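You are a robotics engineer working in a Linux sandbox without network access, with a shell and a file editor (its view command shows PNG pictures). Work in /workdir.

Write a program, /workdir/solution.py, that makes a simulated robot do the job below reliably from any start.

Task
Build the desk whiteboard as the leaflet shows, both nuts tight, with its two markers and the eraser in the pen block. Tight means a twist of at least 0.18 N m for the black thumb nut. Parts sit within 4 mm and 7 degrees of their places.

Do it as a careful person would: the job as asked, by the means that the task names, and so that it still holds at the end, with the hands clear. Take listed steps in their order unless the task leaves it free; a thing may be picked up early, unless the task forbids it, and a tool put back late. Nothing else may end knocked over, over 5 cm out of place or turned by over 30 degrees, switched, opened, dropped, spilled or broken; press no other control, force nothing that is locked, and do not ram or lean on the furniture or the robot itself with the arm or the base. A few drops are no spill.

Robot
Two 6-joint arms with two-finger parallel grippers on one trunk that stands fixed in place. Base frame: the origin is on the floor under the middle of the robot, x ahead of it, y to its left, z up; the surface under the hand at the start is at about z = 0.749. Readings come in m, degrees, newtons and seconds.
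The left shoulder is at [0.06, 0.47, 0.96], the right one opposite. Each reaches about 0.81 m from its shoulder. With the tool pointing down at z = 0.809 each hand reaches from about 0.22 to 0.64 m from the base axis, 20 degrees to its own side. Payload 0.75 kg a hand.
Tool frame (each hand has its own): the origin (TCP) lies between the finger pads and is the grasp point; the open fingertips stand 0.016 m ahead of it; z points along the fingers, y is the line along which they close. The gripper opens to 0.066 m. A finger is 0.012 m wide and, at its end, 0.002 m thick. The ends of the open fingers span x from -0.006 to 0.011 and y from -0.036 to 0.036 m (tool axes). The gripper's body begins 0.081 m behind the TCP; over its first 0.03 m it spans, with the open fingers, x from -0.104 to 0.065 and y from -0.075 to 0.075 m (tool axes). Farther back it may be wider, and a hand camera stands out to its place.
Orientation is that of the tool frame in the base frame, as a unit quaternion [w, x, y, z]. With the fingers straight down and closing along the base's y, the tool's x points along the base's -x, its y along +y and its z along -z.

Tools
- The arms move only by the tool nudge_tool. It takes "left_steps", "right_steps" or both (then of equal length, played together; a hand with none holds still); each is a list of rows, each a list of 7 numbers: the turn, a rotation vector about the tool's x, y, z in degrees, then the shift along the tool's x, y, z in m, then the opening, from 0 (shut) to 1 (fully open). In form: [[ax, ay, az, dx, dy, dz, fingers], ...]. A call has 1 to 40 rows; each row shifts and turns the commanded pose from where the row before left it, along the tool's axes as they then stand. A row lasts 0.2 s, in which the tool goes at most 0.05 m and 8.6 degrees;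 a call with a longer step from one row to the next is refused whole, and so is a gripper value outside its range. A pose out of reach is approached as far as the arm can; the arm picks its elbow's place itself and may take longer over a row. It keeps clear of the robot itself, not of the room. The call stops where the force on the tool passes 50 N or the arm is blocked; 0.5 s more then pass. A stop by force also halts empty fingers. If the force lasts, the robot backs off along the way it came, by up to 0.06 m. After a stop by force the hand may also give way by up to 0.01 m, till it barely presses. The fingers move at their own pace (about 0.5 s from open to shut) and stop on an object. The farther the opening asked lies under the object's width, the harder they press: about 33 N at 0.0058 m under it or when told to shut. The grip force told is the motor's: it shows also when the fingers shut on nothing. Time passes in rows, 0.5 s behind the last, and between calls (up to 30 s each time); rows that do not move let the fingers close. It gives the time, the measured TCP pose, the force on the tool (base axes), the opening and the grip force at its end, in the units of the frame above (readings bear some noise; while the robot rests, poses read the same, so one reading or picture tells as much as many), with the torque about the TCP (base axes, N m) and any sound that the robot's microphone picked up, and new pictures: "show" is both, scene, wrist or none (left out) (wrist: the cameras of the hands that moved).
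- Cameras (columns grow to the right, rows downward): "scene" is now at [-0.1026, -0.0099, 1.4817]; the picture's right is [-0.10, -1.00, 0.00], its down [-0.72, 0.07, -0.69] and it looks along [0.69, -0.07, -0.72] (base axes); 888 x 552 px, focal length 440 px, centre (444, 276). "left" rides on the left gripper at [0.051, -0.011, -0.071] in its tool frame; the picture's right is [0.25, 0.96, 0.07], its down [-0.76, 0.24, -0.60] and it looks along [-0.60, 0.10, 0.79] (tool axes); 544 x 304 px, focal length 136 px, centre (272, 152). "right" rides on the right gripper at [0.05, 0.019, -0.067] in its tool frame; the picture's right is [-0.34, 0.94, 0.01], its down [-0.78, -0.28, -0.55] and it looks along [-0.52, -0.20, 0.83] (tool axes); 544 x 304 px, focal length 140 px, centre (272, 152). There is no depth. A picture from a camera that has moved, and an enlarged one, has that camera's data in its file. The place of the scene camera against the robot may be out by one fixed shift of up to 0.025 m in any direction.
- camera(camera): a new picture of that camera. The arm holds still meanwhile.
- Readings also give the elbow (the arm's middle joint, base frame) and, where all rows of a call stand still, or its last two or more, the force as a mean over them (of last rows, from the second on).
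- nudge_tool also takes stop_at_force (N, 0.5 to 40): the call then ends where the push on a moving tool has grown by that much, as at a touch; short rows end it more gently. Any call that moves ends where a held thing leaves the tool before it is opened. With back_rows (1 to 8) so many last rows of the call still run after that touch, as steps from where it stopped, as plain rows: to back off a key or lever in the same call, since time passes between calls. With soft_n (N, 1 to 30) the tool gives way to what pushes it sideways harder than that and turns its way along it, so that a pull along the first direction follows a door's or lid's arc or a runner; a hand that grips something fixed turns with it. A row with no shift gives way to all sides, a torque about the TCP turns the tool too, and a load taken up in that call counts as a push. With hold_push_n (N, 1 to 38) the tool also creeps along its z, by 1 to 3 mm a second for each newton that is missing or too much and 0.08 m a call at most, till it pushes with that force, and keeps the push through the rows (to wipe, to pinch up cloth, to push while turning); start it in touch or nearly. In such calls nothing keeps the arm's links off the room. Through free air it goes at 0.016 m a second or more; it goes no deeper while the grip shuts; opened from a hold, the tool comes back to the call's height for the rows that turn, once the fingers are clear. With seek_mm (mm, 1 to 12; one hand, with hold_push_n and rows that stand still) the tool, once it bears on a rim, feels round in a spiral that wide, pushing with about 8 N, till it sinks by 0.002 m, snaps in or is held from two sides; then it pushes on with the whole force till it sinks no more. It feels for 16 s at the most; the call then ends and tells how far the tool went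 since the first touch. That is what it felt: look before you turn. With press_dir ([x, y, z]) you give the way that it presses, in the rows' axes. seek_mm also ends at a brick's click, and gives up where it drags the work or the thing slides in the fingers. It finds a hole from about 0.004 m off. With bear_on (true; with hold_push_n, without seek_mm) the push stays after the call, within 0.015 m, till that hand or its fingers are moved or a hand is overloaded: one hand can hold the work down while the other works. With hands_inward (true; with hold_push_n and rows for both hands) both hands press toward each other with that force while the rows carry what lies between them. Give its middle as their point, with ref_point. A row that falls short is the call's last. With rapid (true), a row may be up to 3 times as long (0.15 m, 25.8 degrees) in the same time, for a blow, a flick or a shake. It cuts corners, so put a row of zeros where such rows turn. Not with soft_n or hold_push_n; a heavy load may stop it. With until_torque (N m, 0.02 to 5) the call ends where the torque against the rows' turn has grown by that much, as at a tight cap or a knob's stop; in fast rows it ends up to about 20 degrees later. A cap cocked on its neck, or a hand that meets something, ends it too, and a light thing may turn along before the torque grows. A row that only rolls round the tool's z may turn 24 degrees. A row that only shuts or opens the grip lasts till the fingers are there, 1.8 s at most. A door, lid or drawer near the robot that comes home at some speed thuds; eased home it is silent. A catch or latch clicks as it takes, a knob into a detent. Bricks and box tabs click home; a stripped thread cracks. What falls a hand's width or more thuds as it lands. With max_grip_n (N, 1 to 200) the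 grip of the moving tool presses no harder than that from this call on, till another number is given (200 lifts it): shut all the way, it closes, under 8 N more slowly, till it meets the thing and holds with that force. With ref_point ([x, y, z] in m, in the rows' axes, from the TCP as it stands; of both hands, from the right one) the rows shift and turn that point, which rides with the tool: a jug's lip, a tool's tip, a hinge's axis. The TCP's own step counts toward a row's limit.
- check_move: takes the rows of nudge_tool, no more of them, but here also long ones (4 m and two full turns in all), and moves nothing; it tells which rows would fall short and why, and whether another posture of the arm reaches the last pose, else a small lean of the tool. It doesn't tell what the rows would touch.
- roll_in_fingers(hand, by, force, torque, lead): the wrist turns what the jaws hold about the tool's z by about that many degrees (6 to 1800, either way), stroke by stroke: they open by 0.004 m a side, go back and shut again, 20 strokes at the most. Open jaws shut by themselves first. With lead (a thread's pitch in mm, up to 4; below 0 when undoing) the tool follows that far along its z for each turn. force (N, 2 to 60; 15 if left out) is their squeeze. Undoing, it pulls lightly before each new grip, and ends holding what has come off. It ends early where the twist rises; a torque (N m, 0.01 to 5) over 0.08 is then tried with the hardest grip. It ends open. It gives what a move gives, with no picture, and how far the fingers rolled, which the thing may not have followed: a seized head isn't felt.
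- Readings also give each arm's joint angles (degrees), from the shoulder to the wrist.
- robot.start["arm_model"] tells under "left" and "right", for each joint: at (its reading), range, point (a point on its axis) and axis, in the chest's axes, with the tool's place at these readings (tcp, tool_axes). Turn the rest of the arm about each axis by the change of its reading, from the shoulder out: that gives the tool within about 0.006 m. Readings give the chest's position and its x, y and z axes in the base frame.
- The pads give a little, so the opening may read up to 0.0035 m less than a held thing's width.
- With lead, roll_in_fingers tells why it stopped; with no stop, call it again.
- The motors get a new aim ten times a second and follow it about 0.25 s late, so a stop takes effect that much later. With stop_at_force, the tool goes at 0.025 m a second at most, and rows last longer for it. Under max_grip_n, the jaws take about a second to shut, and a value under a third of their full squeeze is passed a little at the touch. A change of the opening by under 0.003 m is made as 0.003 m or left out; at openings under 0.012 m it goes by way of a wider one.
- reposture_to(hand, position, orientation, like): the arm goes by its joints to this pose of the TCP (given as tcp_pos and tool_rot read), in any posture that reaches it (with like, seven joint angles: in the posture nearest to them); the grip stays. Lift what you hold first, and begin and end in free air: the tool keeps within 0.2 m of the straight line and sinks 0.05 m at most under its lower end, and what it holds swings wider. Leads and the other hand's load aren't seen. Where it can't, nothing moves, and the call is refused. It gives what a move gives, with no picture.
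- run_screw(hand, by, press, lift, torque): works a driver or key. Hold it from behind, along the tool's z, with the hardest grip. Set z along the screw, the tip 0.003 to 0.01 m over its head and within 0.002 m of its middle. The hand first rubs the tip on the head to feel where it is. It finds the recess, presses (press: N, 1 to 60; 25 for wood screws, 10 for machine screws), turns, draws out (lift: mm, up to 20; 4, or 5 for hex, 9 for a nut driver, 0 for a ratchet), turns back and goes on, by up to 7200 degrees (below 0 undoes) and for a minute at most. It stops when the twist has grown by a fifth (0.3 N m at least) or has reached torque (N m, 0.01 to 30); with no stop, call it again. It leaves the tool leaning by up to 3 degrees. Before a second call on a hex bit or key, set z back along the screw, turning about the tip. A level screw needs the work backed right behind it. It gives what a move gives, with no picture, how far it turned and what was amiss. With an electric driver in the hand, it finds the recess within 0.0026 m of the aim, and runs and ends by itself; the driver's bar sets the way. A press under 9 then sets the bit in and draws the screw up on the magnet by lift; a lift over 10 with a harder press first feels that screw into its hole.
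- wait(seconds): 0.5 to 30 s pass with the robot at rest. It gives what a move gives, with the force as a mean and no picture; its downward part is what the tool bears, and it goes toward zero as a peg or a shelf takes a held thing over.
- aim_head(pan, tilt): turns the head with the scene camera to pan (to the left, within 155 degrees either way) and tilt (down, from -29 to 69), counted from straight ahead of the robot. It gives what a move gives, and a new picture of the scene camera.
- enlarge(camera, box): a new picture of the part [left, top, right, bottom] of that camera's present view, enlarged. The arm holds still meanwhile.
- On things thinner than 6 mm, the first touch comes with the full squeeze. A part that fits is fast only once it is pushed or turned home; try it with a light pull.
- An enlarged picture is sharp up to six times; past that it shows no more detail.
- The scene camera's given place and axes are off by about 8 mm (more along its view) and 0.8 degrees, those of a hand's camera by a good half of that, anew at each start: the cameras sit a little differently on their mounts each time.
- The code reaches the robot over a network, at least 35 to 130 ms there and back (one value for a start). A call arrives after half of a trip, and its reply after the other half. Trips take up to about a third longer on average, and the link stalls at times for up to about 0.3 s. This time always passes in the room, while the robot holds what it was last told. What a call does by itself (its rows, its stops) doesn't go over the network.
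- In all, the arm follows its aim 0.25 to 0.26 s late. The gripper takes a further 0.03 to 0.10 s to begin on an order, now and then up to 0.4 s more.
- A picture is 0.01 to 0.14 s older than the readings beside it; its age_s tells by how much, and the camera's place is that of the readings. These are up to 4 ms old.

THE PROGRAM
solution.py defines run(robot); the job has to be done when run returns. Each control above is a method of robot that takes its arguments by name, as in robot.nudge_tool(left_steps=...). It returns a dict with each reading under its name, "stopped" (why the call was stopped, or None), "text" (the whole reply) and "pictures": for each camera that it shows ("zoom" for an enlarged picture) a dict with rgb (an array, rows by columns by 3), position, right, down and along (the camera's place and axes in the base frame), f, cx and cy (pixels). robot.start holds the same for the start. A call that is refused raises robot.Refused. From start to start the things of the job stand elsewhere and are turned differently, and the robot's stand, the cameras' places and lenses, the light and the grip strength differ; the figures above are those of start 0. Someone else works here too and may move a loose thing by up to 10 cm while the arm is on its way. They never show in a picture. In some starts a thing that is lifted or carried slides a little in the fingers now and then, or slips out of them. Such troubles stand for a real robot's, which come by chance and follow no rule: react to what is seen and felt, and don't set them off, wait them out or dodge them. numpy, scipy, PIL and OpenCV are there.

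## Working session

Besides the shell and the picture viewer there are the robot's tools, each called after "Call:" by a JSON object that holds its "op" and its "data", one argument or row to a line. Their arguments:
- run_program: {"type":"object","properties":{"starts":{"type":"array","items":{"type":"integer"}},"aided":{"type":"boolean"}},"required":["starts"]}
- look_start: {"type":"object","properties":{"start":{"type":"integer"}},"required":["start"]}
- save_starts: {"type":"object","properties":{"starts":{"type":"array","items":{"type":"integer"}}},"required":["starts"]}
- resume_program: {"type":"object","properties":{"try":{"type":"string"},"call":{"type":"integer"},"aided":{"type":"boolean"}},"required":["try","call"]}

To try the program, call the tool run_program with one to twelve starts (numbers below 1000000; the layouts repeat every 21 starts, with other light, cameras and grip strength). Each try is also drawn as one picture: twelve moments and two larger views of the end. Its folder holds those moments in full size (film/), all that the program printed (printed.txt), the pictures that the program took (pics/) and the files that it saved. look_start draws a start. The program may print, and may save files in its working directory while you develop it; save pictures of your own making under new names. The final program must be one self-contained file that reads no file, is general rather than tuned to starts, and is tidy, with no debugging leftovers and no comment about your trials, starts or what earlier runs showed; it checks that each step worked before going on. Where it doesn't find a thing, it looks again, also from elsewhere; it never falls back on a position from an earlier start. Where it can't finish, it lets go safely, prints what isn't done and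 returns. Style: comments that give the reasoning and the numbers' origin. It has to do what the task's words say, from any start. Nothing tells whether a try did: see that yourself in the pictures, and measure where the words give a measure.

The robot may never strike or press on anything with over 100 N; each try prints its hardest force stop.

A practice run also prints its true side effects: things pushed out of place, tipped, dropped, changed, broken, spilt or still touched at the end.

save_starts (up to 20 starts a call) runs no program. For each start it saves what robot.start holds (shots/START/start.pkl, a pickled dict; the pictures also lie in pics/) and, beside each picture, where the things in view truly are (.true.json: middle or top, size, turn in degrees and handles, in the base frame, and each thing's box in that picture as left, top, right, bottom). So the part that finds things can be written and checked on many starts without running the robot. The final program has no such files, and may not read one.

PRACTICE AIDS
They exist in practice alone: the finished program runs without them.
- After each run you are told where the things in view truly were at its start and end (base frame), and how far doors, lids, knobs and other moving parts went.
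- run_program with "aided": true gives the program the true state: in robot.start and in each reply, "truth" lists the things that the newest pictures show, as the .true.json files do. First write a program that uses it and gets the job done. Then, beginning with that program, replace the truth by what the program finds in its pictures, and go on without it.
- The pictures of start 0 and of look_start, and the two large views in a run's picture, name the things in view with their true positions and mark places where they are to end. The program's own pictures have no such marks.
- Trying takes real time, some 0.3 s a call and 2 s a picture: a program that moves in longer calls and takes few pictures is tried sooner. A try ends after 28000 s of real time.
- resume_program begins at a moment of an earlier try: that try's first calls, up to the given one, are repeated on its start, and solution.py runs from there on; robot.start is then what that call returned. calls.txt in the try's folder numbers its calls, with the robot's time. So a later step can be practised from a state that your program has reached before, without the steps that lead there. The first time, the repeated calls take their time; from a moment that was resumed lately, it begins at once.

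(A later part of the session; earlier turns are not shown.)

```bash
cd /workdir; cat src/j_work.py
```

```text
# ----------------------------------------------------------------------------
# The handwork.
# ----------------------------------------------------------------------------
PITCH = 1.0         # of the studs' thread; a nut is down after some six turns
EMPTY = 2.0         # fingers shut closer than this hold nothing: the thinnest parts read 5 mm
# How a part may be set down: where (x0, x1, y0, y1, z), the attitude that it is let go in, the one that it comes to
# rest in, and the cost. From the foot's plate or the sign's holder a nut can be taken with a flatter hand than from
# the board. And it rights itself from a tilt, which spares the hand a lean that it has no room for.
ON_BOARD, ON_PLATE, ON_HOLDER = (-200, 60, -300, 300, 0), (-50, -35, -135, 135, PLATE), (-188, -188, -178, -162, 14)
SETTINGS = [(ON_BOARD, R, R, 10 * (R is not STANDING)) for R in (STANDING, LYING, LYING.T, UPSIDE_DOWN)]
NUT_SETTINGS = ([(area, STANDING, STANDING, 0) for area in (ON_BOARD, ON_PLATE, ON_HOLDER)]
                + [(ON_BOARD, ry(30 * DEG), STANDING, 3), (ON_BOARD, LYING, LYING, 25), (ON_BOARD, UPSIDE_DOWN, UPSIDE_DOWN, 25)])
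TIGHT = 0.21        # N m: the 0.18 that the task asks for, and the reading's usual error on top
LIGHT = 17.0        # N: the grip that runs a nut down; it slips before the twist could do harm
FIRM = 0.3          # what the nuts are given where the pads grip well enough


def grip_doubt(arm, mm, degrees, tilt=1.4):
    """Between the fingertips a part can slide and swing, but hardly shift across them or tilt."""
    tilt = min(tilt, 0.5 * degrees)
    return doubt_about(arm.load, arm.hand.T @ pose(PAD), spread([mm, 0.6, mm], [tilt, degrees, 0.7 * tilt]))


class Builder:
    def __init__(self, cell):
        self.cell, self.done, self.job = cell, {}, None

    def log(self, arm, tag, job=None):  #DEV
        self.cell.robot.say("   ", tag, "err", tw(forward(arm.root, arm.planned), arm.hand.T), "F", np.round(arm.force), "M", arm.torque, "gap %.1f" % arm.gap, *(("h %.1f" % job.height(), "keys", ((job.keys(job.part.T) - job.keys(job.seat(job.height()))) @ self.cell.foot.T[:3, :3]).ravel()) if job else ()))  #DEV

    def holder(self, part):
        return next((arm for arm in self.cell.arms if arm.load is part), None)

    def close_on(self, arm, T, width, span):
        """Bring the open fingers from their stand-off round a part, and shut them."""
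        def good():
            miss = twist_between(T, arm.hand.T)
            return norm(miss[:3] @ T[:3, :3] / (2.2, 1.5, 2.2)) < 1 and norm(miss[3:]) < 1.2 * DEG

        def passes():
            return abs(twist_between(T, arm.hand.T)[:3] @ T[:3, 1]) < max((arm.opening - span) / 2 - 3, 1)

        arm.follow(arm.line(back(T, 20)), 0.4)
        self.log(arm, "near")  #DEV
        if not passes():
            arm.arrive(back(T, 20), 6 * T[:3, 2], passes, 3)
        arm.follow(arm.line(T, 6), 0.35)
        self.log(arm, "at")  #DEV
        if arm.lag() > 9:
            raise Setback(f"the {arm.name} fingers have met something")
        if not good():
            arm.arrive(T, 6 * T[:3, 2], good, 3)
        globals().get("WIDTH", {})[arm.name] = width  #DEV
        arm.grip(0)
        self.log(arm, "shut on %.1f" % width)  #DEV
        if not max(width - 3.5, EMPTY) < arm.gap < span + 2.5:
            raise Setback(f"the {arm.name} fingers shut to {arm.gap:.1f} mm on a part of {width:.1f} mm")

    def take(self, plan):
        cell, part = self.cell, plan.part
        _, taking = plan.first_grip()
        if not taking:
            raise Setback(f"no grip on the {part.name} leads to its place")
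        _, arm, q, grip, square, width, span, opening, _ = taking
        cell.park(arm.twin)
        arm.opening = opening
        globals().get("WIDTH", {})[arm.name] = 0  #DEV
        part.bad_grips.append(part.T @ grip)      # till it has proved good
        cell.go(arm, q)
        self.log(arm, "pre")  #DEV
        cell.robot.tag = "take"  #DEV
        before = part.T
        fit = cell.survey({part: lying_doubt(part, 1.2)},
                          [(arm.camera, None), (arm.camera, corners(part), 3), (cell.eye, corners(part), 5)])
        cell.robot.say("    moved", tw(before, part.T), "least %.2f" % fit.least_support(part))  #DEV
        if fit.least_support(part) < 0.38:
            part.T = before
            raise Setback(f"the {part.name} is no longer where it was")
        T, lowest = part.T @ grip, corners(part)[:, 2].min()
        self.close_on(arm, T, width, span)
        part.attach(arm.hand)
        arm.load, arm.way_out = part, up(T, plan.job.lift)
        arm.follow(arm.line(arm.way_out, 6), 0.5)
        self.log(arm, "lifted")  #DEV
        if span > width + 1:
            # The gap tells how far the part has turned square to the fingers; the pads give by about 1 mm.
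            turn = twist_between(part.local, inverse(square) @ grip @ part.local)
            part.local = twisted(part.local, np.clip((span - 1 - arm.gap) / (span - width), 0, 0.8) * turn)
            self.check_grip(arm, (3, 20, 10))
        self.check_grip(arm)
        # If it has slid in the fingers, it is not yet out of its holder.
        short = lowest + plan.job.lift - corners(part)[:, 2].min()
        if short > 10:
            arm.way_out = up(arm.way_out, min(short, 40))
            arm.follow(arm.line(arm.way_out, 6))
            self.check_grip(arm)
        part.bad_grips, part.mirages = [], []

    def measure_load(self, arm, doubt, views, mates=()):
        """See how a part sits in the fingers; it may have slid."""
        part = arm.load
        before = part.local  #DEV
        for mm, degrees in ((5, 7), (14, 12)):
            fit = self.cell.survey({part: grip_doubt(arm, *doubt), **dict(mates)}, views, {part: grip_doubt(arm, mm, degrees)})
            self.cell.robot.say("    slid", tw(pose(PAD), part.local @ inverse(before) @ pose(PAD)), "least %.2f" % fit.least_support(part))  #DEV
            if arm.gap < EMPTY:
                raise Setback(f"the {part.name} has slipped out of the fingers")
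            if any(fit.least_support(mate) < 0.27 for mate in mates):
                raise Setback(f"what takes the {part.name} has moved")
            if fit.least_support(part) > 0.38:
                return
        raise Setback(f"the {part.name} is not to be made out in the fingers")

    def check_grip(self, arm, doubt=(0.6, 3)):
        self.cell.robot.tag = "held"  #DEV
        self.measure_load(arm, doubt, [(arm.camera, corners(arm.load), 3), (self.cell.eye, corners(arm.load), 5)])

    def hand_over(self, plan, giver, grip, width, postures):
        cell, part, taker = self.cell, giver.load, giver.twin
        cell.robot.say("  hand over", grip[:3, 3], "z", grip[:3, 2], "y", grip[:3, 1], np.rint(np.array(postures) / DEG).tolist())  #DEV
        cell.go(giver, postures[0])
        taker.opening = min(width + ROOMY, OPEN)
        globals().get("WIDTH", {})[taker.name] = 0  #DEV
        self.check_grip(giver)
        cell.go(taker, backward(taker.base, part.T @ plan.stand_off(grip, width), np.sign(postures[1][4])))
        self.log(taker, "pre")  #DEV
        cell.robot.tag = "over"  #DEV
        self.measure_load(giver, (1, 1), [(camera, corners(part), 4) for camera in (taker.camera, giver.camera, cell.eye)])
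        self.close_on(taker, part.T @ grip, width, width)
        giver.note(cell.robot.wait(seconds=0.5))
        taker.load = part
        self.let_go(plan, giver, taker.hand, ROOMY)
        cell.park(giver)
        self.check_grip(taker)

    def aim_at_seat(self, job, arm, mm, degrees):
        cell, part = self.cell, job.part
        spots = np.stack([job.keys(part.T), job.keys(job.seat(job.depth))], 1)
        spots = [spots] if np.ptp(spots, axis=0).max() < 100 else spots
        views = [(arm.camera, None)] + [(camera, around(s, 22), 6) for s in spots for camera in (arm.camera, cell.eye)
                                        if camera.lens.shows(s).any()]
        mates = [m.T for m in job.mates]  #DEV
        self.measure_load(arm, (mm, degrees), views, job.loose_mates())
        self.follow_posts()
        cell.robot.say("    mates", *[tw(T, m.T) for T, m in zip(mates, job.mates) if m in cell.parts])  #DEV

    def follow_posts(self):
        for job in self.done.values():
            if isinstance(job, SlatJob):
                job.part.T = job.seat(0)
            elif isinstance(job, PostJob):
                job.part.T = pose(job.seat(0)[:3, 3], job.part.T[:3, :3])

    def enter(self, job, arm, tool, height, side):
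        """Bring the part from over its place into its mates, down to that height; tells whether it went in."""
        way = job.entry(height, side)
        over = tool(way[0][0] + 7, way[0][1])
        arm.follow(arm.line(up(over, 8)) + arm.line(over, 5, up(over, 8)), 0.4)
        self.log(arm, "near", job)  #DEV
        self.cell.robot.tag = "near"  #DEV
        self.aim_at_seat(job, arm, 0.6, 0.6)
        arm.arrive(tool(*way[0]), -7 * EZ, lambda: job.sideways(way[0][1]) < 1)
        self.log(arm, "entry", job)  #DEV
        arm.follow([arm.posture(tool(*row)) for row in way[1:]])
        self.log(arm, "to %.0f" % height, job)  #DEV
        for radius in (0, 2, 3, 4.5):
            if radius:
                # Pressed hard on an edge it would not slide, so the push is eased meanwhile.
                self.wiggle(job, arm, tool(max(height, job.height() - 4)), radius)
                arm.follow(arm.line(tool(height), 4))
            # That the hand has come down proves nothing yet: the part may have given way in the fingers.
            if job.height() < height + 4.5:
                self.cell.robot.tag = "inside"  #DEV
                self.aim_at_seat(job, arm, 1.0, 1.5)
                self.log(arm, "inside?", job)  #DEV
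                if job.height() < height + 3.5:
                    return job.sideways() < 4
        return False

    def slide(self, job, arm, tool, height, low, pitch):
        """Go on down from that height to low; tells whether the part got there."""
        def behind():
            return arm.hand.T[2, 3] - forward(arm.root, arm.planned)[2, 3]

        while height > low:
            heights = np.linspace(height, max(low, height - 20), 6)
            height = heights[-1]
            arm.squeeze = WEAK if pitch and height < low + 60 else FULL
            arm.follow([arm.posture(tool(h)) for h in heights[1:]])
            self.log(arm, "to %.0f" % height, job)  #DEV
            for radius in (2, 3, 4):
                if behind() > 3.5:
                    self.wiggle(job, arm, tool(height + max(0, behind() - 6)), radius)
                    arm.follow(arm.line(tool(height), 4))
            if behind() > 5 and height > low + 12:
                return False
        return not self.wedged(job)

    def wedged(self, job):
        """Whether a slat's end has run down beside its groove. That prises the posts' tops over 10 mm apart."""
        if type(job) not in (SlatJob, PanelJob):
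            return False
        self.cell.robot.tag = "splay"  #DEV
        self.cell.survey(job.loose_mates(), [(self.cell.eye, around(np.vstack([corners(post) for post in job.mates]), 15))],
                         {post: spread(0.3, [2.5, 0.8, 1]) for post in job.mates})
        self.cell.robot.say("    splay %.1f" % job.splay())  #DEV
        return job.splay() > 8.5

    def lower(self, job, arm, low, pitch):
        """Bring the part from over its place down to low over its seat."""
        def tool(height, step=np.eye(4)):
            return job.guide(height, low, pitch) @ step @ inverse(job.part.local)

        height = max(low, job.depth - 10)
        for side in (1, -1, 1):
            try:
                if self.enter(job, arm, tool, height, side) and self.slide(job, arm, tool, height, low, pitch):
                    break
            except Stopped:
                if arm.gap < EMPTY:
                    raise
                arm.relax()
            arm.follow([arm.posture(tool(h)) for h in np.arange(min(job.height(), job.depth), job.depth + 16, 5)])
            arm.grip(0)
            follow_foot(self.cell)
            self.aim_at_seat(job, arm, 1.5, 2.5)
        else:
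            raise Setback(f"the {job.part.name} does not go in")
        if low == 0 and not pitch:
            # Pressing from a leaning hand also pushes the foot along, so it is done only as far as needed.
            arm.follow(arm.line(tool(-2.5), 4))
            if job.height() > 1.3:
                arm.follow(arm.line(tool(-job.PRESS), 4))
            self.log(arm, "pressed", job)  #DEV

    def wiggle(self, job, arm, T, radius):
        """Circle about a pose. A part that hangs on an edge of its lead-in then passes over its hole."""
        swell = np.minimum(1, 3 * np.sin(np.linspace(0, math.pi, 18)[1:]))
        axes = radius * self.cell.foot.T[:3, :3] * job.WIGGLE
        arm.follow([arm.posture(shifted(T, s * axes @ rz(0.8 * k) @ EX)) for k, s in enumerate(swell)])
        self.log(arm, "wiggle", job)  #DEV

    def insert(self, plan, arm, end):
        self.lower(plan.job, arm, *end)
        self.let_go(plan, arm, plan.job.bearer(), SNUG)
        self.cell.park(arm)

    def sits(self, job, height=0.0):
        """Whether the scene camera shows the part down to that height. If not, it hangs higher or is lost."""
        def down():
            # The task allows 4 mm.
            return any(-job.THREAD - 3.5 < seen < height + 3.5 for seen in (job.height(), job.apparent_height()))

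        cell, part, mates = self.cell, job.part, job.loose_mates()
        follow_foot(cell)
        cell.robot.tag = "seated"  #DEV
        part.T = job.seat(height)
        views = [(cell.eye, around(corners(part), 30))] + [(cell.eye, corners(mate)) for mate in mates]
        shows = evident(cell, part, cell.survey({part: spread([0.7, 0.7, 2], [0.7, 0.7, 0.4]), **mates}, views))
        cell.robot.say("  seated", tw(job.seat(height), part.T), "h %.1f" % job.height(), "sup 0 least %.2f" % shows)  #DEV
        if not (shows and down()):
            way = [job.seat(h) for h in np.arange(-job.THREAD, job.depth + 8, 4)]
            picture = cell.snap(cell.eye, around(np.vstack([apply(T, part.shape.corners) for T in way]), 20))
            shares = [colour_share(cell, part, T, picture) for T in way]
            way = [T for T, share in zip(way, shares) if share >= 0.8 * max(shares)]
            _, fit = best_pose(part, way, [picture], cell.occluders(), lambda _: spread([0.7, 0.7, 1.5], [2, 0.7, 0.4]))
            shows = evident(cell, part, fit)
            cell.robot.fitlog("hanging", fit, [picture]); cell.robot.say("  seated", tw(job.seat(height), part.T), "h %.1f" % job.height(), "sup 0 least %.2f" % shows)  #DEV
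        self.follow_posts()
        if not shows:
            part.lose()
        return shows and down() and not self.wedged(job)

    def let_go(self, plan, arm, bearer, wider):
        part, grip = arm.load, inverse(arm.load.local)
        away = inverse(grip) @ plan.stand_off(grip, arm.gap)
< truncated lines 279-292 >
...the twist is enough."""
        def stroke(steps, opening):
            way = job.seat(height) @ swing[:steps + 1]
            arm.squeeze, arm.way_out = squeeze, None
            arm.follow(gently(arm.posture(way)), opening=opening)
            torque, arm.squeeze, arm.way_out = arm.torque[2], FULL, back(way[-1])
            self.log(arm, "turns %d sq %.0f h %.1f twist %.3f" % (steps, squeeze, height, torque - idle.get(steps, torque)))  #DEV
            if arm.gap < 22 * cell.scale or arm.lag() > 14:
                raise Setback("the fingers are off the nut")
            arm.follow(gently(arm.posture(way[::-1])), 0.2, wide)
            arm.way_out = back(way[0])
            return torque

        cell, nut, wide = self.cell, job.part, 26 * self.cell.scale + ROOMY
        measured, nut.T = nut.T, job.seat(-job.THREAD)
        arm, swing, q = best_swing(cell, nut, wide)
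        cell.robot.say("  swing", arm.name, 8 * len(swing) - 8, "lean %.0f" % (math.acos(min(1, -swing[0][2, 2])) / DEG), np.rint(q / DEG))  #DEV
        nut.T, arm.opening = measured, wide
        cell.go(arm, q)
        idle, twists, squeeze, height, turns = {}, [0.0], LIGHT, 0.0, 0.0
            if n % 6 == 0:
                arm.refresh()
                follow_foot(cell)
                cell.robot.tag = "nut"  #DEV
                views = [(arm.camera, None)] + [(camera, around(nut.middle, 35)) for camera in (arm.camera, cell.eye)]
                if cell.survey({nut: spread([0.3, 0.3, 2], 0.5), **job.loose_mates()}, views).support(nut)[0] < 0.38:
                    raise Setback("the nut is not where it was")
                height = job.height()
                arm.follow(arm.line(job.seat(height) @ swing[0]), 0.4)
            # Slipping fingers work the nut out sideways, so once it is down the strokes are short.
            down = twists[-1] > 0.1 or turns > job.THREAD / PITCH + 3
            steps = min(4, len(swing) - 1) if down else len(swing) - 1
            if steps not in idle:
                idle[steps] = stroke(steps, wide)       # open fingers show how much of the torque is the joints' friction
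            squeeze = squeeze * (1.25 if twists[-1] < FIRM else 1) if down else LIGHT
            twists.append(stroke(steps, 0.0) - idle[steps])
            turn = steps * SWING_STEP / 360
            turns, height = turns + turn, max(height - PITCH * turn, -job.THREAD)
            nut.T = job.seat(height)
            # The gripper gives out at about 33 N, so past 60 there have been three strokes with all its force.
            if min(twists[-2:]) > FIRM or squeeze > 60:
                break
        arm.follow(arm.line(arm.way_out))
        cell.park(arm)
        if sorted(twists[-4:])[-2] < TIGHT or not self.sits(job, -job.THREAD):
            raise Setback("the nut does not come tight")

    def bring(self, plan):
        cell, part = self.cell, plan.part
        if not self.holder(part):
            self.take(plan)
        for _ in range(7):
            arm = self.holder(part)
            cost, q, end = plan.rate_building(arm, plan.grips.turns @ inverse(part.local), arm.gap)
            k = np.argmin(cost + 0.3 * np.abs(q - arm.planned).max(1))
            cell.robot.say("  build", arm.name, "%.1f" % cost[k], "end", end[k], np.rint(q[k] / DEG))  #DEV
            if not cost[k] < plan.building[arm.twin].min() + 9:
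                onward = plan.onward(arm, inverse(part.local), arm.gap, True)
                if onward[0] < cost[k] + 3:
                    self.hand_over(plan, arm, *onward[1:])
                    continue
                if cost[k] == np.inf:
                    break
            part.local = part.local @ inverse(plan.grips.turns[k])
            cell.park(arm.twin)
            cell.go(arm, q[k])
            cell.robot.tag = "hover"  #DEV
            before = corners(part) - arm.hand.T[:3, 3]
            self.aim_at_seat(plan.job, arm, 1.5, 2.5)
            # If it has slid on the way, the hand may no longer have room to put it in.
            slid = np.abs(corners(part) - arm.hand.T[:3, 3] - before).max() > 4
            cost, _, ends = plan.rate_building(arm, inverse(part.local)[None], arm.gap)
            if not slid or cost[0] < np.inf:
                return self.insert(plan, arm, ends[0] if slid else end[k])
        raise Setback(f"the {part.name} can't be put in as it is held")

    def free_spots(self, part, area, R):
        """A few poses (board's frame, nominal sizes) at which the part rests in that area with room about it."""
        cell, (x0, x1, y0, y1, z) = self.cell, area
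        xyz = RANDOM.uniform((x0, y0, z), (x1, y1, z), (1500, 3)) - EZ * (part.shape.corners @ R[2]).min() / cell.scale
        places = poses(xyz, about(2, RANDOM.uniform(-math.pi, math.pi, len(xyz))) @ R)
        T = cell.board.T @ poses(cell.scale * xyz, places[:, :3, :3])
        middles, axes, halves = cell.obstacles(without=[part])
        higher = middles[:, 2] + (np.abs(axes[:, 2]) * halves).sum(1) > cell.spot(0, 0, z + 1)[2]
        room = clearance(placed(T, part.shape.hulls), (middles[higher], axes[higher], halves[higher]), 40)
        # Both arms reach best straight ahead of the robot, at about 0.4 m.
        dislike = np.where(room > 8, 4000 / np.maximum(room, 1) + np.linalg.norm(T[:, :2, 3] - (400, 0), axis=1), np.inf)
        for _ in range(6):
            k = np.argmin(dislike)
            if dislike[k] < np.inf:
                yield places[k]
            dislike += 100 * (np.linalg.norm(xyz - xyz[k], axis=1) < 50)

    def set_aside(self, part, later=None):
        """Set a part down on a free spot, if possible one from which the plan later is easy."""
        cell, arm, before = self.cell, self.holder(part), part.local
        best = np.inf, None, None
        for area, R, rest, dislike in NUT_SETTINGS if part.recipe is nut_shape else SETTINGS:
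            for place in self.free_spots(part, area, R):
                if best[0] < 16:
                    break
                plan = Plan(cell, RestJob(cell, part, [cell.board], place))
                cost = plan.outlook(arm)
                cell.robot.say("    spot", place[:3, 3], "%.1f" % cost)  #DEV
                T = up(plan.job.seat(0) @ pose(R=R.T @ rest), (part.shape.corners @ R[2]).min() - (part.shape.corners @ rest[2]).min())
                if later and cost < np.inf:
                    part.T = T
                    cost, part.local = cost + min(later.outlook(), 50), before
                best = min(best, (cost + dislike, plan, T), key=lambda option: option[0])
        cost, plan, T = best
        cell.robot.say("  aside", part.name, "%.1f" % cost, plan and plan.job.place[:3, 2:].T.ravel())  #DEV
        if plan:
            self.bring(plan)
            part.T, part.sways = T, True
        return bool(plan)

    def shove(self, plan):
        """Push a lying part with the shut fingertips, if that promises a better grip on it."""
        cell, part, before, options = self.cell, plan.part, plan.part.T, []
        hull, R, run_up = core(part), leaning_down(60, 1500)[:, None], RANDOM.uniform(12, 30, (1500, 1))
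        middle, half = apply(before, hull[:3]), before[:3, hull[3:].argmax()] * hull[3:].max()
        ahead = np.array([0, 0, 20, 10]) - run_up * (0.7, 1, 0, 0)
        for end, side in itertools.product((1, 0, -1), SIDES):
            push = side * unit(np.cross(EZ, half))
            touch = middle + 0.8 * end * half - push * (np.abs(push @ before[:3, :3]) @ hull[3:])
            way = poses(touch + ahead[..., None] * push + np.outer((45, 4, 4, 45), EZ) - R @ PAD, R.repeat(4, 1))
            clear = clearance(hand_boxes(way[:, 1], 0), boxes_of([part])) > 3
            # A rod that is pushed near one end turns about a point a little past its middle.
            move = turned_about(np.eye(4), middle - 0.4 * end * half, rz(side * end * 28 / (1.2 * norm(half))))
            part.T = after = (move if end else pose(25 * push)) @ before
            # The desk ends about where the robot's deck begins.
            later, part.T = plan.outlook() if corners(part)[:, 0].min() > 215 else np.inf, before
            # Where one push is not enough, it has to lead towards the open stretch before the foot.
            astray = push @ unit(middle - cell.spot(-140, 0, 0))
            later = (min(later, 50) if astray < -0.3 else later) + 3 * astray
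            later += 30 * (clearance(placed(up(after, 2), part.shape.hulls), plan.fixed)[0] < -1)
            for arm in cell.arms:
                cost, q = rate(arm, way, 0, plan.fixed)
                cost = np.where(clear, 0.3 * cost + later, np.inf)
                options.append((cost.min(), arm, q[cost.argmin()], way[cost.argmin()], after))
        cost, arm, q, way, after = min(options, key=lambda option: option[0])
        if not cost < plan.outlook():
            return False
        cell.robot.say("  shove", [round(o[0], 1) for o in options], way[2, :3, 3] - way[1, :3, 3], way[0, :3, 2])  #DEV
        cell.park(arm.twin)
        cell.go(arm, q)
        cell.survey({}, [(arm.camera, None)])
        globals().get("WIDTH", {})[arm.name] = 0  #DEV
        arm.grip(3)
        for T in way[1:]:
            arm.follow(arm.line(T, 5))
            self.log(arm, "shoving")  #DEV
        part.T, part.sways = after, True
        cell.park(arm)
        return True

    def fetch(self, name):
        """The plan for a step, with the loose part that is the easiest to have for it."""
        cell = self.cell
        kind, Kind, mates, place = STEPS[name]
        mates = [self.done[mate].part for mate in mates] or [cell.foot]
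        parts = [p for p in cell.parts if p.name == kind and p.parent is cell.board]
        if self.job:
            parts = [self.job.part]
        if not any(p.found for p in parts):
            seek(cell, parts[0], 10)
        plans = [Plan(cell, Kind(cell, p, mates, place)) for p in parts if p.found]
        if not plans:
            raise Setback(f"the {kind} is not to be found")
        plan = min(plans, key=Plan.outlook) if len(plans) > 1 else plans[0]
        inspect(cell, plan.part)
        return plan

    def build_in(self, plan):
        self.job, job, part = plan.job, plan.job, plan.part
        if job.sideways() < 4:
            # An earlier try has left it on its way in, or in its place after all.
            if job.height() < 3:
                return part.attach(job.bearer())
            job.lift += max(job.depth - job.height(), 0)
        # A nut is too small for two hands at once: it changes hands by way of the board. Other parts do so in need.
        most = 14 if part.recipe is nut_shape else 40
        for _ in range(3):
            extent = np.ptp(corners(part), axis=0)
            awkward = extent[2] < extent.max() / 2 and all(taking.cost > 11 for taking in plan.takings())
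            if not (awkward and self.shove(plan) or plan.first_grip()[0] > most and self.set_aside(part, plan)):
                break
            inspect(self.cell, part)
            most += 8
        return self.bring(plan)

    def settled(self, job):
        """Whether the part is in its place. If it isn't, it counts among the loose ones again."""
        job.part.found = job.part.sways = True
        job.part.attach(job.bearer())
        if not self.sits(job):
            job.part.attach(self.cell.board)
        return job.part.parent is not self.cell.board

    def step(self, name):
        """One try at a step of the leaflet, from where the last try has left it."""
        cell, job = self.cell, self.job
        for arm in cell.arms:
            cell.park(arm)
        if job and not job.part.found and job.sideways() < 25:
            self.settled(job)       # lost on its way in, it may have fallen into its place
        look_again(cell)
        if job is None or job.part.parent is cell.board:
            self.build_in(self.fetch(name))
        elif self.holder(job.part):
            self.bring(Plan(cell, job))
        job = self.job
        if not self.settled(job):
            raise Setback(f"the {job.part.name} is not in its place")
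        if isinstance(job, NutJob):
            self.tighten(job)
        job.part.sways = not isinstance(job, BlockJob)
        self.done[name], self.job = job, None

    def clear_the_back(self):
        """Fetch what lies behind the foot, where the frame will bar the way to it."""
        cell = self.cell
        for part in cell.parts:
            x, y, _ = apply(inverse(cell.foot.T), part.middle)
            if self.holder(part):
                self.set_aside(part)
            elif part.found and x > FRAME_X and abs(y) < 175:
                inspect(cell, part)
                self.set_aside(part)

    def lose_load(self, arm):
        if arm.load.parent is arm.hand:
            arm.load.attach(self.cell.board)
            arm.load.found = False
        arm.load = None

    def withdraw(self, arm):
        """Take the hand along its way out, if it has one; tells whether it came free."""
        way_out, arm.way_out = arm.way_out, None
        try:
            if way_out is not None:
                arm.follow(arm.line(way_out))
            if arm.lag() < 10:
                return True
        except Stopped:
            pass
        arm.relax()
        return False

    def recover(self):
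        """After a setback: get the hands into free air. A hand keeps its part, unless that is stuck fast."""
        cell = self.cell
        cell.read_arms()
        for arm in cell.arms:
            if arm.load and (arm.gap < EMPTY or arm.load.parent is not arm.hand):
                self.lose_load(arm)
        for arm in sorted(cell.arms, key=lambda arm: bool(arm.load)):
            if arm.lost_track or arm.lag() > 10:
                arm.relax()
            if arm.load and (self.withdraw(arm) or clearance(boxes_of([arm.load]), boxes_of(cell.resting()))[0] > 0):
                arm.grip(0)
                continue
            if arm.load:
                self.lose_load(arm)
                arm.way_out = back(arm.hand.T)
            if arm.gap > arm.opening + 0.5:
                arm.grip(arm.gap + SNUG)
            self.withdraw(arm)
            cell.park(arm)

    def persist(self, action, tries=7):
        troubles = (Setback, self.cell.robot.Refused)
        for n in range(tries):
            try:
                if n:
                    self.recover()
                # What has failed twice in the same grip is set down and taken anew.
                for arm in self.cell.arms:
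                    if n in (2, 4) and arm.load:
                        self.set_aside(arm.load)
                return action()
            except troubles as trouble:
                print("Setback:", trouble)
                self.cell.robot.say("SETBACK", trouble, " < ".join("%s:%d" % (f.name, f.lineno) for f in traceback.extract_tb(trouble.__traceback__)[::-1]))  #DEV
                if n == tries - 1:
                    raise
```

```bash
cd /workdir; sed -n 277,294p src/j_work.py; cat lg.sh; grep -n "=====" runs/038_start125/out.txt | cut -c1-100; awk '/===== panel/{f=1} f' runs/038_start125/out.txt | cut -c1-200 | head -50
```

```text
        part, grip = arm.load, inverse(arm.load.local)
        away = inverse(grip) @ plan.stand_off(grip, arm.gap)
        part.attach(bearer)
        arm.load = None
        # Ease off first, or the hand would spring on as the fingers open.
        if arm.lag() > 3:
            arm.follow(arm.line(arm.hand.T))
        arm.way_out = forward(arm.root, arm.planned) @ away
        arm.grip(arm.gap + wider)
        self.log(arm, "open")  #DEV
        arm.follow(arm.line(arm.way_out, 10))

    def tighten(self, job):
        """Turn a nut down, stroke by stroke.

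        The grip is a slip clutch, good for 0.01 to 0.02 N m per newton; it is raised till the twist is enough."""
        def stroke(steps, opening):
            way = job.seat(height) @ swing[:steps + 1]
# lg.sh RUN_startN FROM TO [width]   (call numbers)
awk -v a=$2 -v b=$3 '{n=substr($1,2)+0; if($1~/^\[/)m=n; if(m>=a&&m<=b)print}' runs/$1/out.txt | grep -v '^Setback' | sed -E 's/^\[([0-9]+) t[0-9]+ w[0-9]+ c[0-9]+\] */\1 /; s/ +/ /g; s/\[ /[/g; s/ \]/]/g; s/([0-9]\.[0-9])[0-9]( |\])/\1\2/g; s/M \[[^]]*\] //' | cut -c1-${4:-170}
37:[82 t120 w168 c31] ===== left post
84:[140 t191 w258 c37] ===== right post
144:[217 t282 w362 c45] ===== lower rail
220:[320 t423 w560 c63] ===== cork
288:[408 t530 w692 c74] ===== upper rail
361:[507 t663 w874 c91] ===== panel
[507 t663 w874 c91] ===== panel
[513 t663 w879 c92]     foot [ 0.29 -0.05  0.02] [ 1.24 -0.04  0.49] 0.79
[516 t669 w884 c93]   fit survey look sup 0.68 249  trim[ 0.84  0.73  0.8  -0.06 -0.12 -0.05]
[519 t671 w887 c93]   fit inspect panel sup 0.76 216 [31] least 0.654 hand 0.725 [-0.22  0.28  0.16  0.18  0.1  -0.01]
[519 t671 w887 c93]   plan panel direct inf take 0.7 build [6.88  inf] best 13.6 right [ 0.    0.   92.42] z [-0.   -0.26 -0.97] y [ 1.  0. -0.] span 6
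[519 t671 w887 c93]   plan panel direct inf take 0.7 build [6.88  inf] best 13.5 right [ 0.    0.   92.42] z [-0.   -0.26 -0.97] y [ 1.  0. -0.] span 6
[520 t678 w891 c93]     pre err [-1.28  1.01  0.19 -0.03 -0.13  0.12] F [15.  6. -1.] M [-0.07  0.33 -0.02] gap 21.0
[524 t680 w894 c94]   fit survey take sup 0.77 935 panel 0.71 177 trim[ 0.9  -0.16  0.92 -0.02 -0.03 -0.02]
[524 t680 w894 c94]     moved [ 0.35 -0.23 -0.    0.03 -0.1  -0.07] least 0.68
[525 t682 w895 c94]     near err [-0.46  0.11  0.78  0.01  0.09 -0.04] F [2. 0. 5.] M [-0.06  0.34 -0.07] gap 21.0
[526 t683 w896 c94]     at err [-0.15 -0.28 -0.08  0.15  0.07 -0.06] F [-2. -1.  3.] M [-0.02  0.33 -0.1 ] gap 21.0
[527 t684 w898 c94]     shut on 5.9 err [ 0.66 -0.46  0.44  0.02 -0.18  0.02] F [2. 1. 5.] M [-0.05  0.46 -0.08] gap 5.1
[528 t686 w901 c94]     lifted err [-0.7  -1.74 -2.9  -0.24  0.27 -0.3 ] F [ 2.  1. -8.] M [ 0.08 -0.33 -0.01] gap 5.1
[531 t688 w903 c94]     usual 0.85 120 rare 0.84 121 merit 56.7 56.4 [-0.14 -0.04  0.14  0.01  0.02  0.01]
[531 t688 w904 c94]   fit survey held sup 0.80 697 panel 0.85 120 trim[ 1.14 -0.    0.98  0.05 -0.04 -0.06]
[531 t688 w904 c94]     slid [-0.25 -0.2  -0.03 -0.2  -0.19 -0.08] least 0.71
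[531 t688 w904 c94]   build right inf end [0. 0.] [0. 0. 0. 0. 0. 0.]
[531 t688 w904 c94]   hand over [ 0.   61.4  10.12] z [ 0.   -0.97  0.26] y [1. 0. 0.] [[47.0, 15.0, 55.0, 14.0, 89.0, 147.0], [-29.0, 5.0, 86.0, -64.0, 70.0, 83.0]]
[532 t690 w907 c94]   !! nudge_tool ['stopped in row 6 (right hand): the held thing left the tool; the commanded pose is now the measured one']
Setback: the right arm was stopped: stopped in row 6 (right hand): the held thing left the tool; the commanded pose is now the measured one
[532 t690 w907 c95] SETBACK the right arm was stopped: stopped in row 6 (right hand): the held thing left the tool; the commanded pose is now the measured one heed:1049 < send:1015 < follow:1069 < tra
[543 t698 w917 c95]     foot [-0.01  0.   -0.  ] [ 1.23 -0.04  0.48] 0.78
[543 t698 w917 c95]   gone nut 0.09 32 0.14
[543 t698 w922 c98]   search panel m 9.9 s 0.51 True lean [137. 455.   1.] up [-0.12  0.99  0.02]
[543 t698 w924 c100]   search nut m 0.0 s 0.00 False lean [-163. -226.    7.] up [-0. -0.  1.]
[547 t710 w931 c100]   fit survey look sup 0.60 69  trim[-0.72  0.07 -0.15  0.11  0.   -0.01]
[550 t711 w933 c100]   fit inspect panel sup 0.56 252 [18] least 0.340 hand 0.213 [-0.96 -0.15  0.73  0.4   0.55  0.23]
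[550 t711 w934 c102]   search panel m 19.9 s 0.45 True lean [137. 455.   1.] up [-0.13  0.99  0.02]
[550 t711 w935 c102]   search panel m 0.3 s 0.28 False  [159. 466.  -6.] up [-0.1  1.   0. ]
[550 t711 w936 c103]   fit inspect panel sup 0.56 252 [17, 16] least 0.340 hand 0.213 [-0.93 -0.14  0.72  0.39  0.54  0.24]
Setback: the panel is not where it was seen
[550 t711 w936 c103] SETBACK the panel is not where it was seen inspect:1892 < fetch:2812 < step:2850 < <lambda>:2959 < persist:2922
[560 t720 w945 c103]     foot [ 0.01 -0.03 -0.  ] [ 1.24 -0.07  0.48] 0.79
[560 t720 w948 c106]   search panel m 16.6 s 0.66 True  [ -53. -262.    3.] up [ 0.01  1.   -0.  ]
[560 t720 w951 c107]   search nut m 0.0 s 0.00 False lean [-163. -226.    7.] up [-0. -0.  1.]
[563 t730 w957 c108]     crept
[565 t731 w958 c108]   fit survey look sup 0.50 236  trim[ 0.83 -0.39  0.57 -0.11 -0.17 -0.14]
[568 t732 w961 c108]   fit inspect panel sup 0.76 295 [40] least 0.626 hand 0.809 [-12.82   4.18  14.45   0.08   0.27  -0.11]
[568 t732 w972 c114]   shove [np.float64(inf), np.float64(inf), np.float64(inf), np.float64(47.6), np.float64(inf), np.float64(inf), np.float64(inf), np.float64(47.4), np.float64(inf), np.float64(inf)
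[571 t741 w977 c115]   fit survey look sup 0.66 155  trim[ 1.29 -0.4   1.08 -0.16 -0.1  -0.14]
[573 t745 w980 c115]     shoving err [ 0.14  0.07  0.85 -0.16 -0.11  0.26] F [3. 1. 5.] M [-0.01  0.27  0.19] gap 3.6
[574 t748 w984 c115]     shoving err [ 1.12 -1.41  1.58 -0.03 -0.17 -0.41] F [-10.  -5.   6.] M [0.12 0.33 0.1 ] gap 3.6
[575 t750 w986 c115]     shoving err [-0.82 -0.42 -0.22 -0.18  0.4  -0.04] F [ 1.  1. -7.] M [ 0.12 -0.26 -0.2 ] gap 3.6
[579 t758 w992 c115]   fit survey look sup 0.65 190  trim[ 0.98 -0.55  0.18 -0.13 -0.2  -0.14]
[582 t759 w994 c115]   fit inspect panel sup 0.21 316 [-33] least 0.167 hand 0.164 [ 0.21 -1.68  2.24 -4.15 -0.97 -0.71]
[582 t759 w995 c116]   search panel m 25.5 s 0.51 True  [ -44. -240.    3.] up [ 0.19  0.98 -0.  ]
[582 t759 w995 c116]   search panel m 0.0 s 0.00 False lean [ -44. -240.    3.] up [ 0.19  0.98 -0.  ]
[582 t759 w996 c116]   fit inspect panel sup 0.60 324 [-32, 21] least 0.505 hand 0.350 [  9.15  -5.15 -11.39  -0.15  -0.94  -9.87]
Setback: the panel is not where it was seen
[582 t759 w996 c116] SETBACK the panel is not where it was seen inspect:1892 < build_in:2829 < step:2850 < <lambda>:2959 < persist:2922
```

View /workdir/runs/038_start125/film.png

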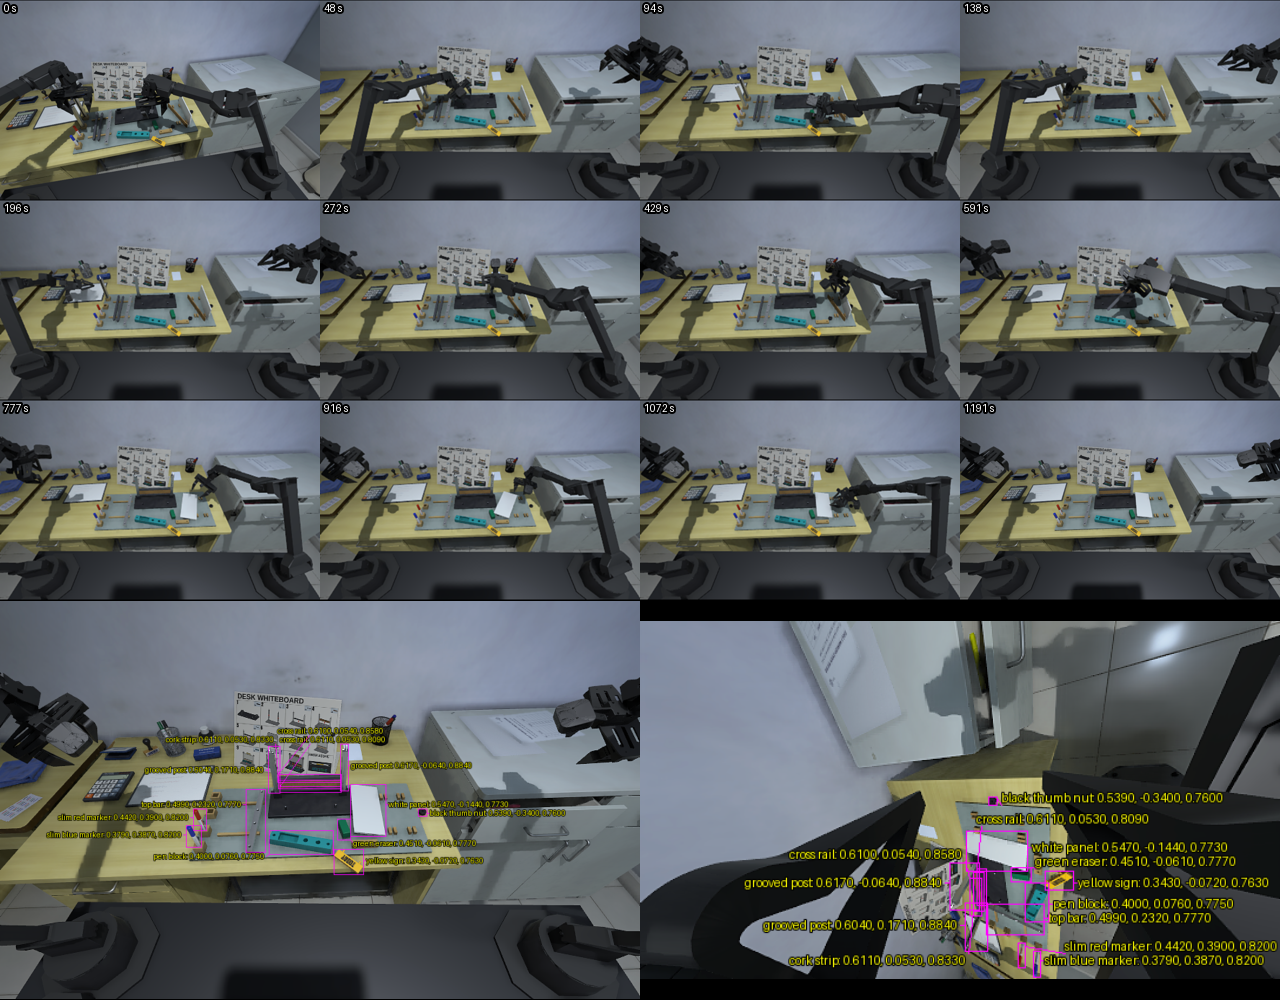

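```bash
cd /workdir; for r in runs/0{25,26,27,28,29,30,31,32,33,34,35,36,37,38}_*; do [ -f $r/out.txt ] && awk -v r=$r '/=====/{st=$6" "$7} /!! .*left the tool/{print r, st, $1,$2}' $r/out.txt; done
```

```text
runs/026_start88 left nut [807 t1129
runs/026_start88 left nut [862 t1259
runs/026_start88 left nut [887 t1304
runs/026_start88 left nut [918 t1395
runs/026_start89 panel  [644 t820
runs/031_start101 cork  [485 t688
runs/032_start87 left nut [977 t1411
runs/034_start102 block  [1293 t1916
runs/035_start96 bar  [635 t809
runs/037_start119 cork  [352 t507
runs/037_start124 left nut [1374 t2413
runs/037_start124 left nut [1425 t2548
runs/038_start125 panel  [532 t690
```

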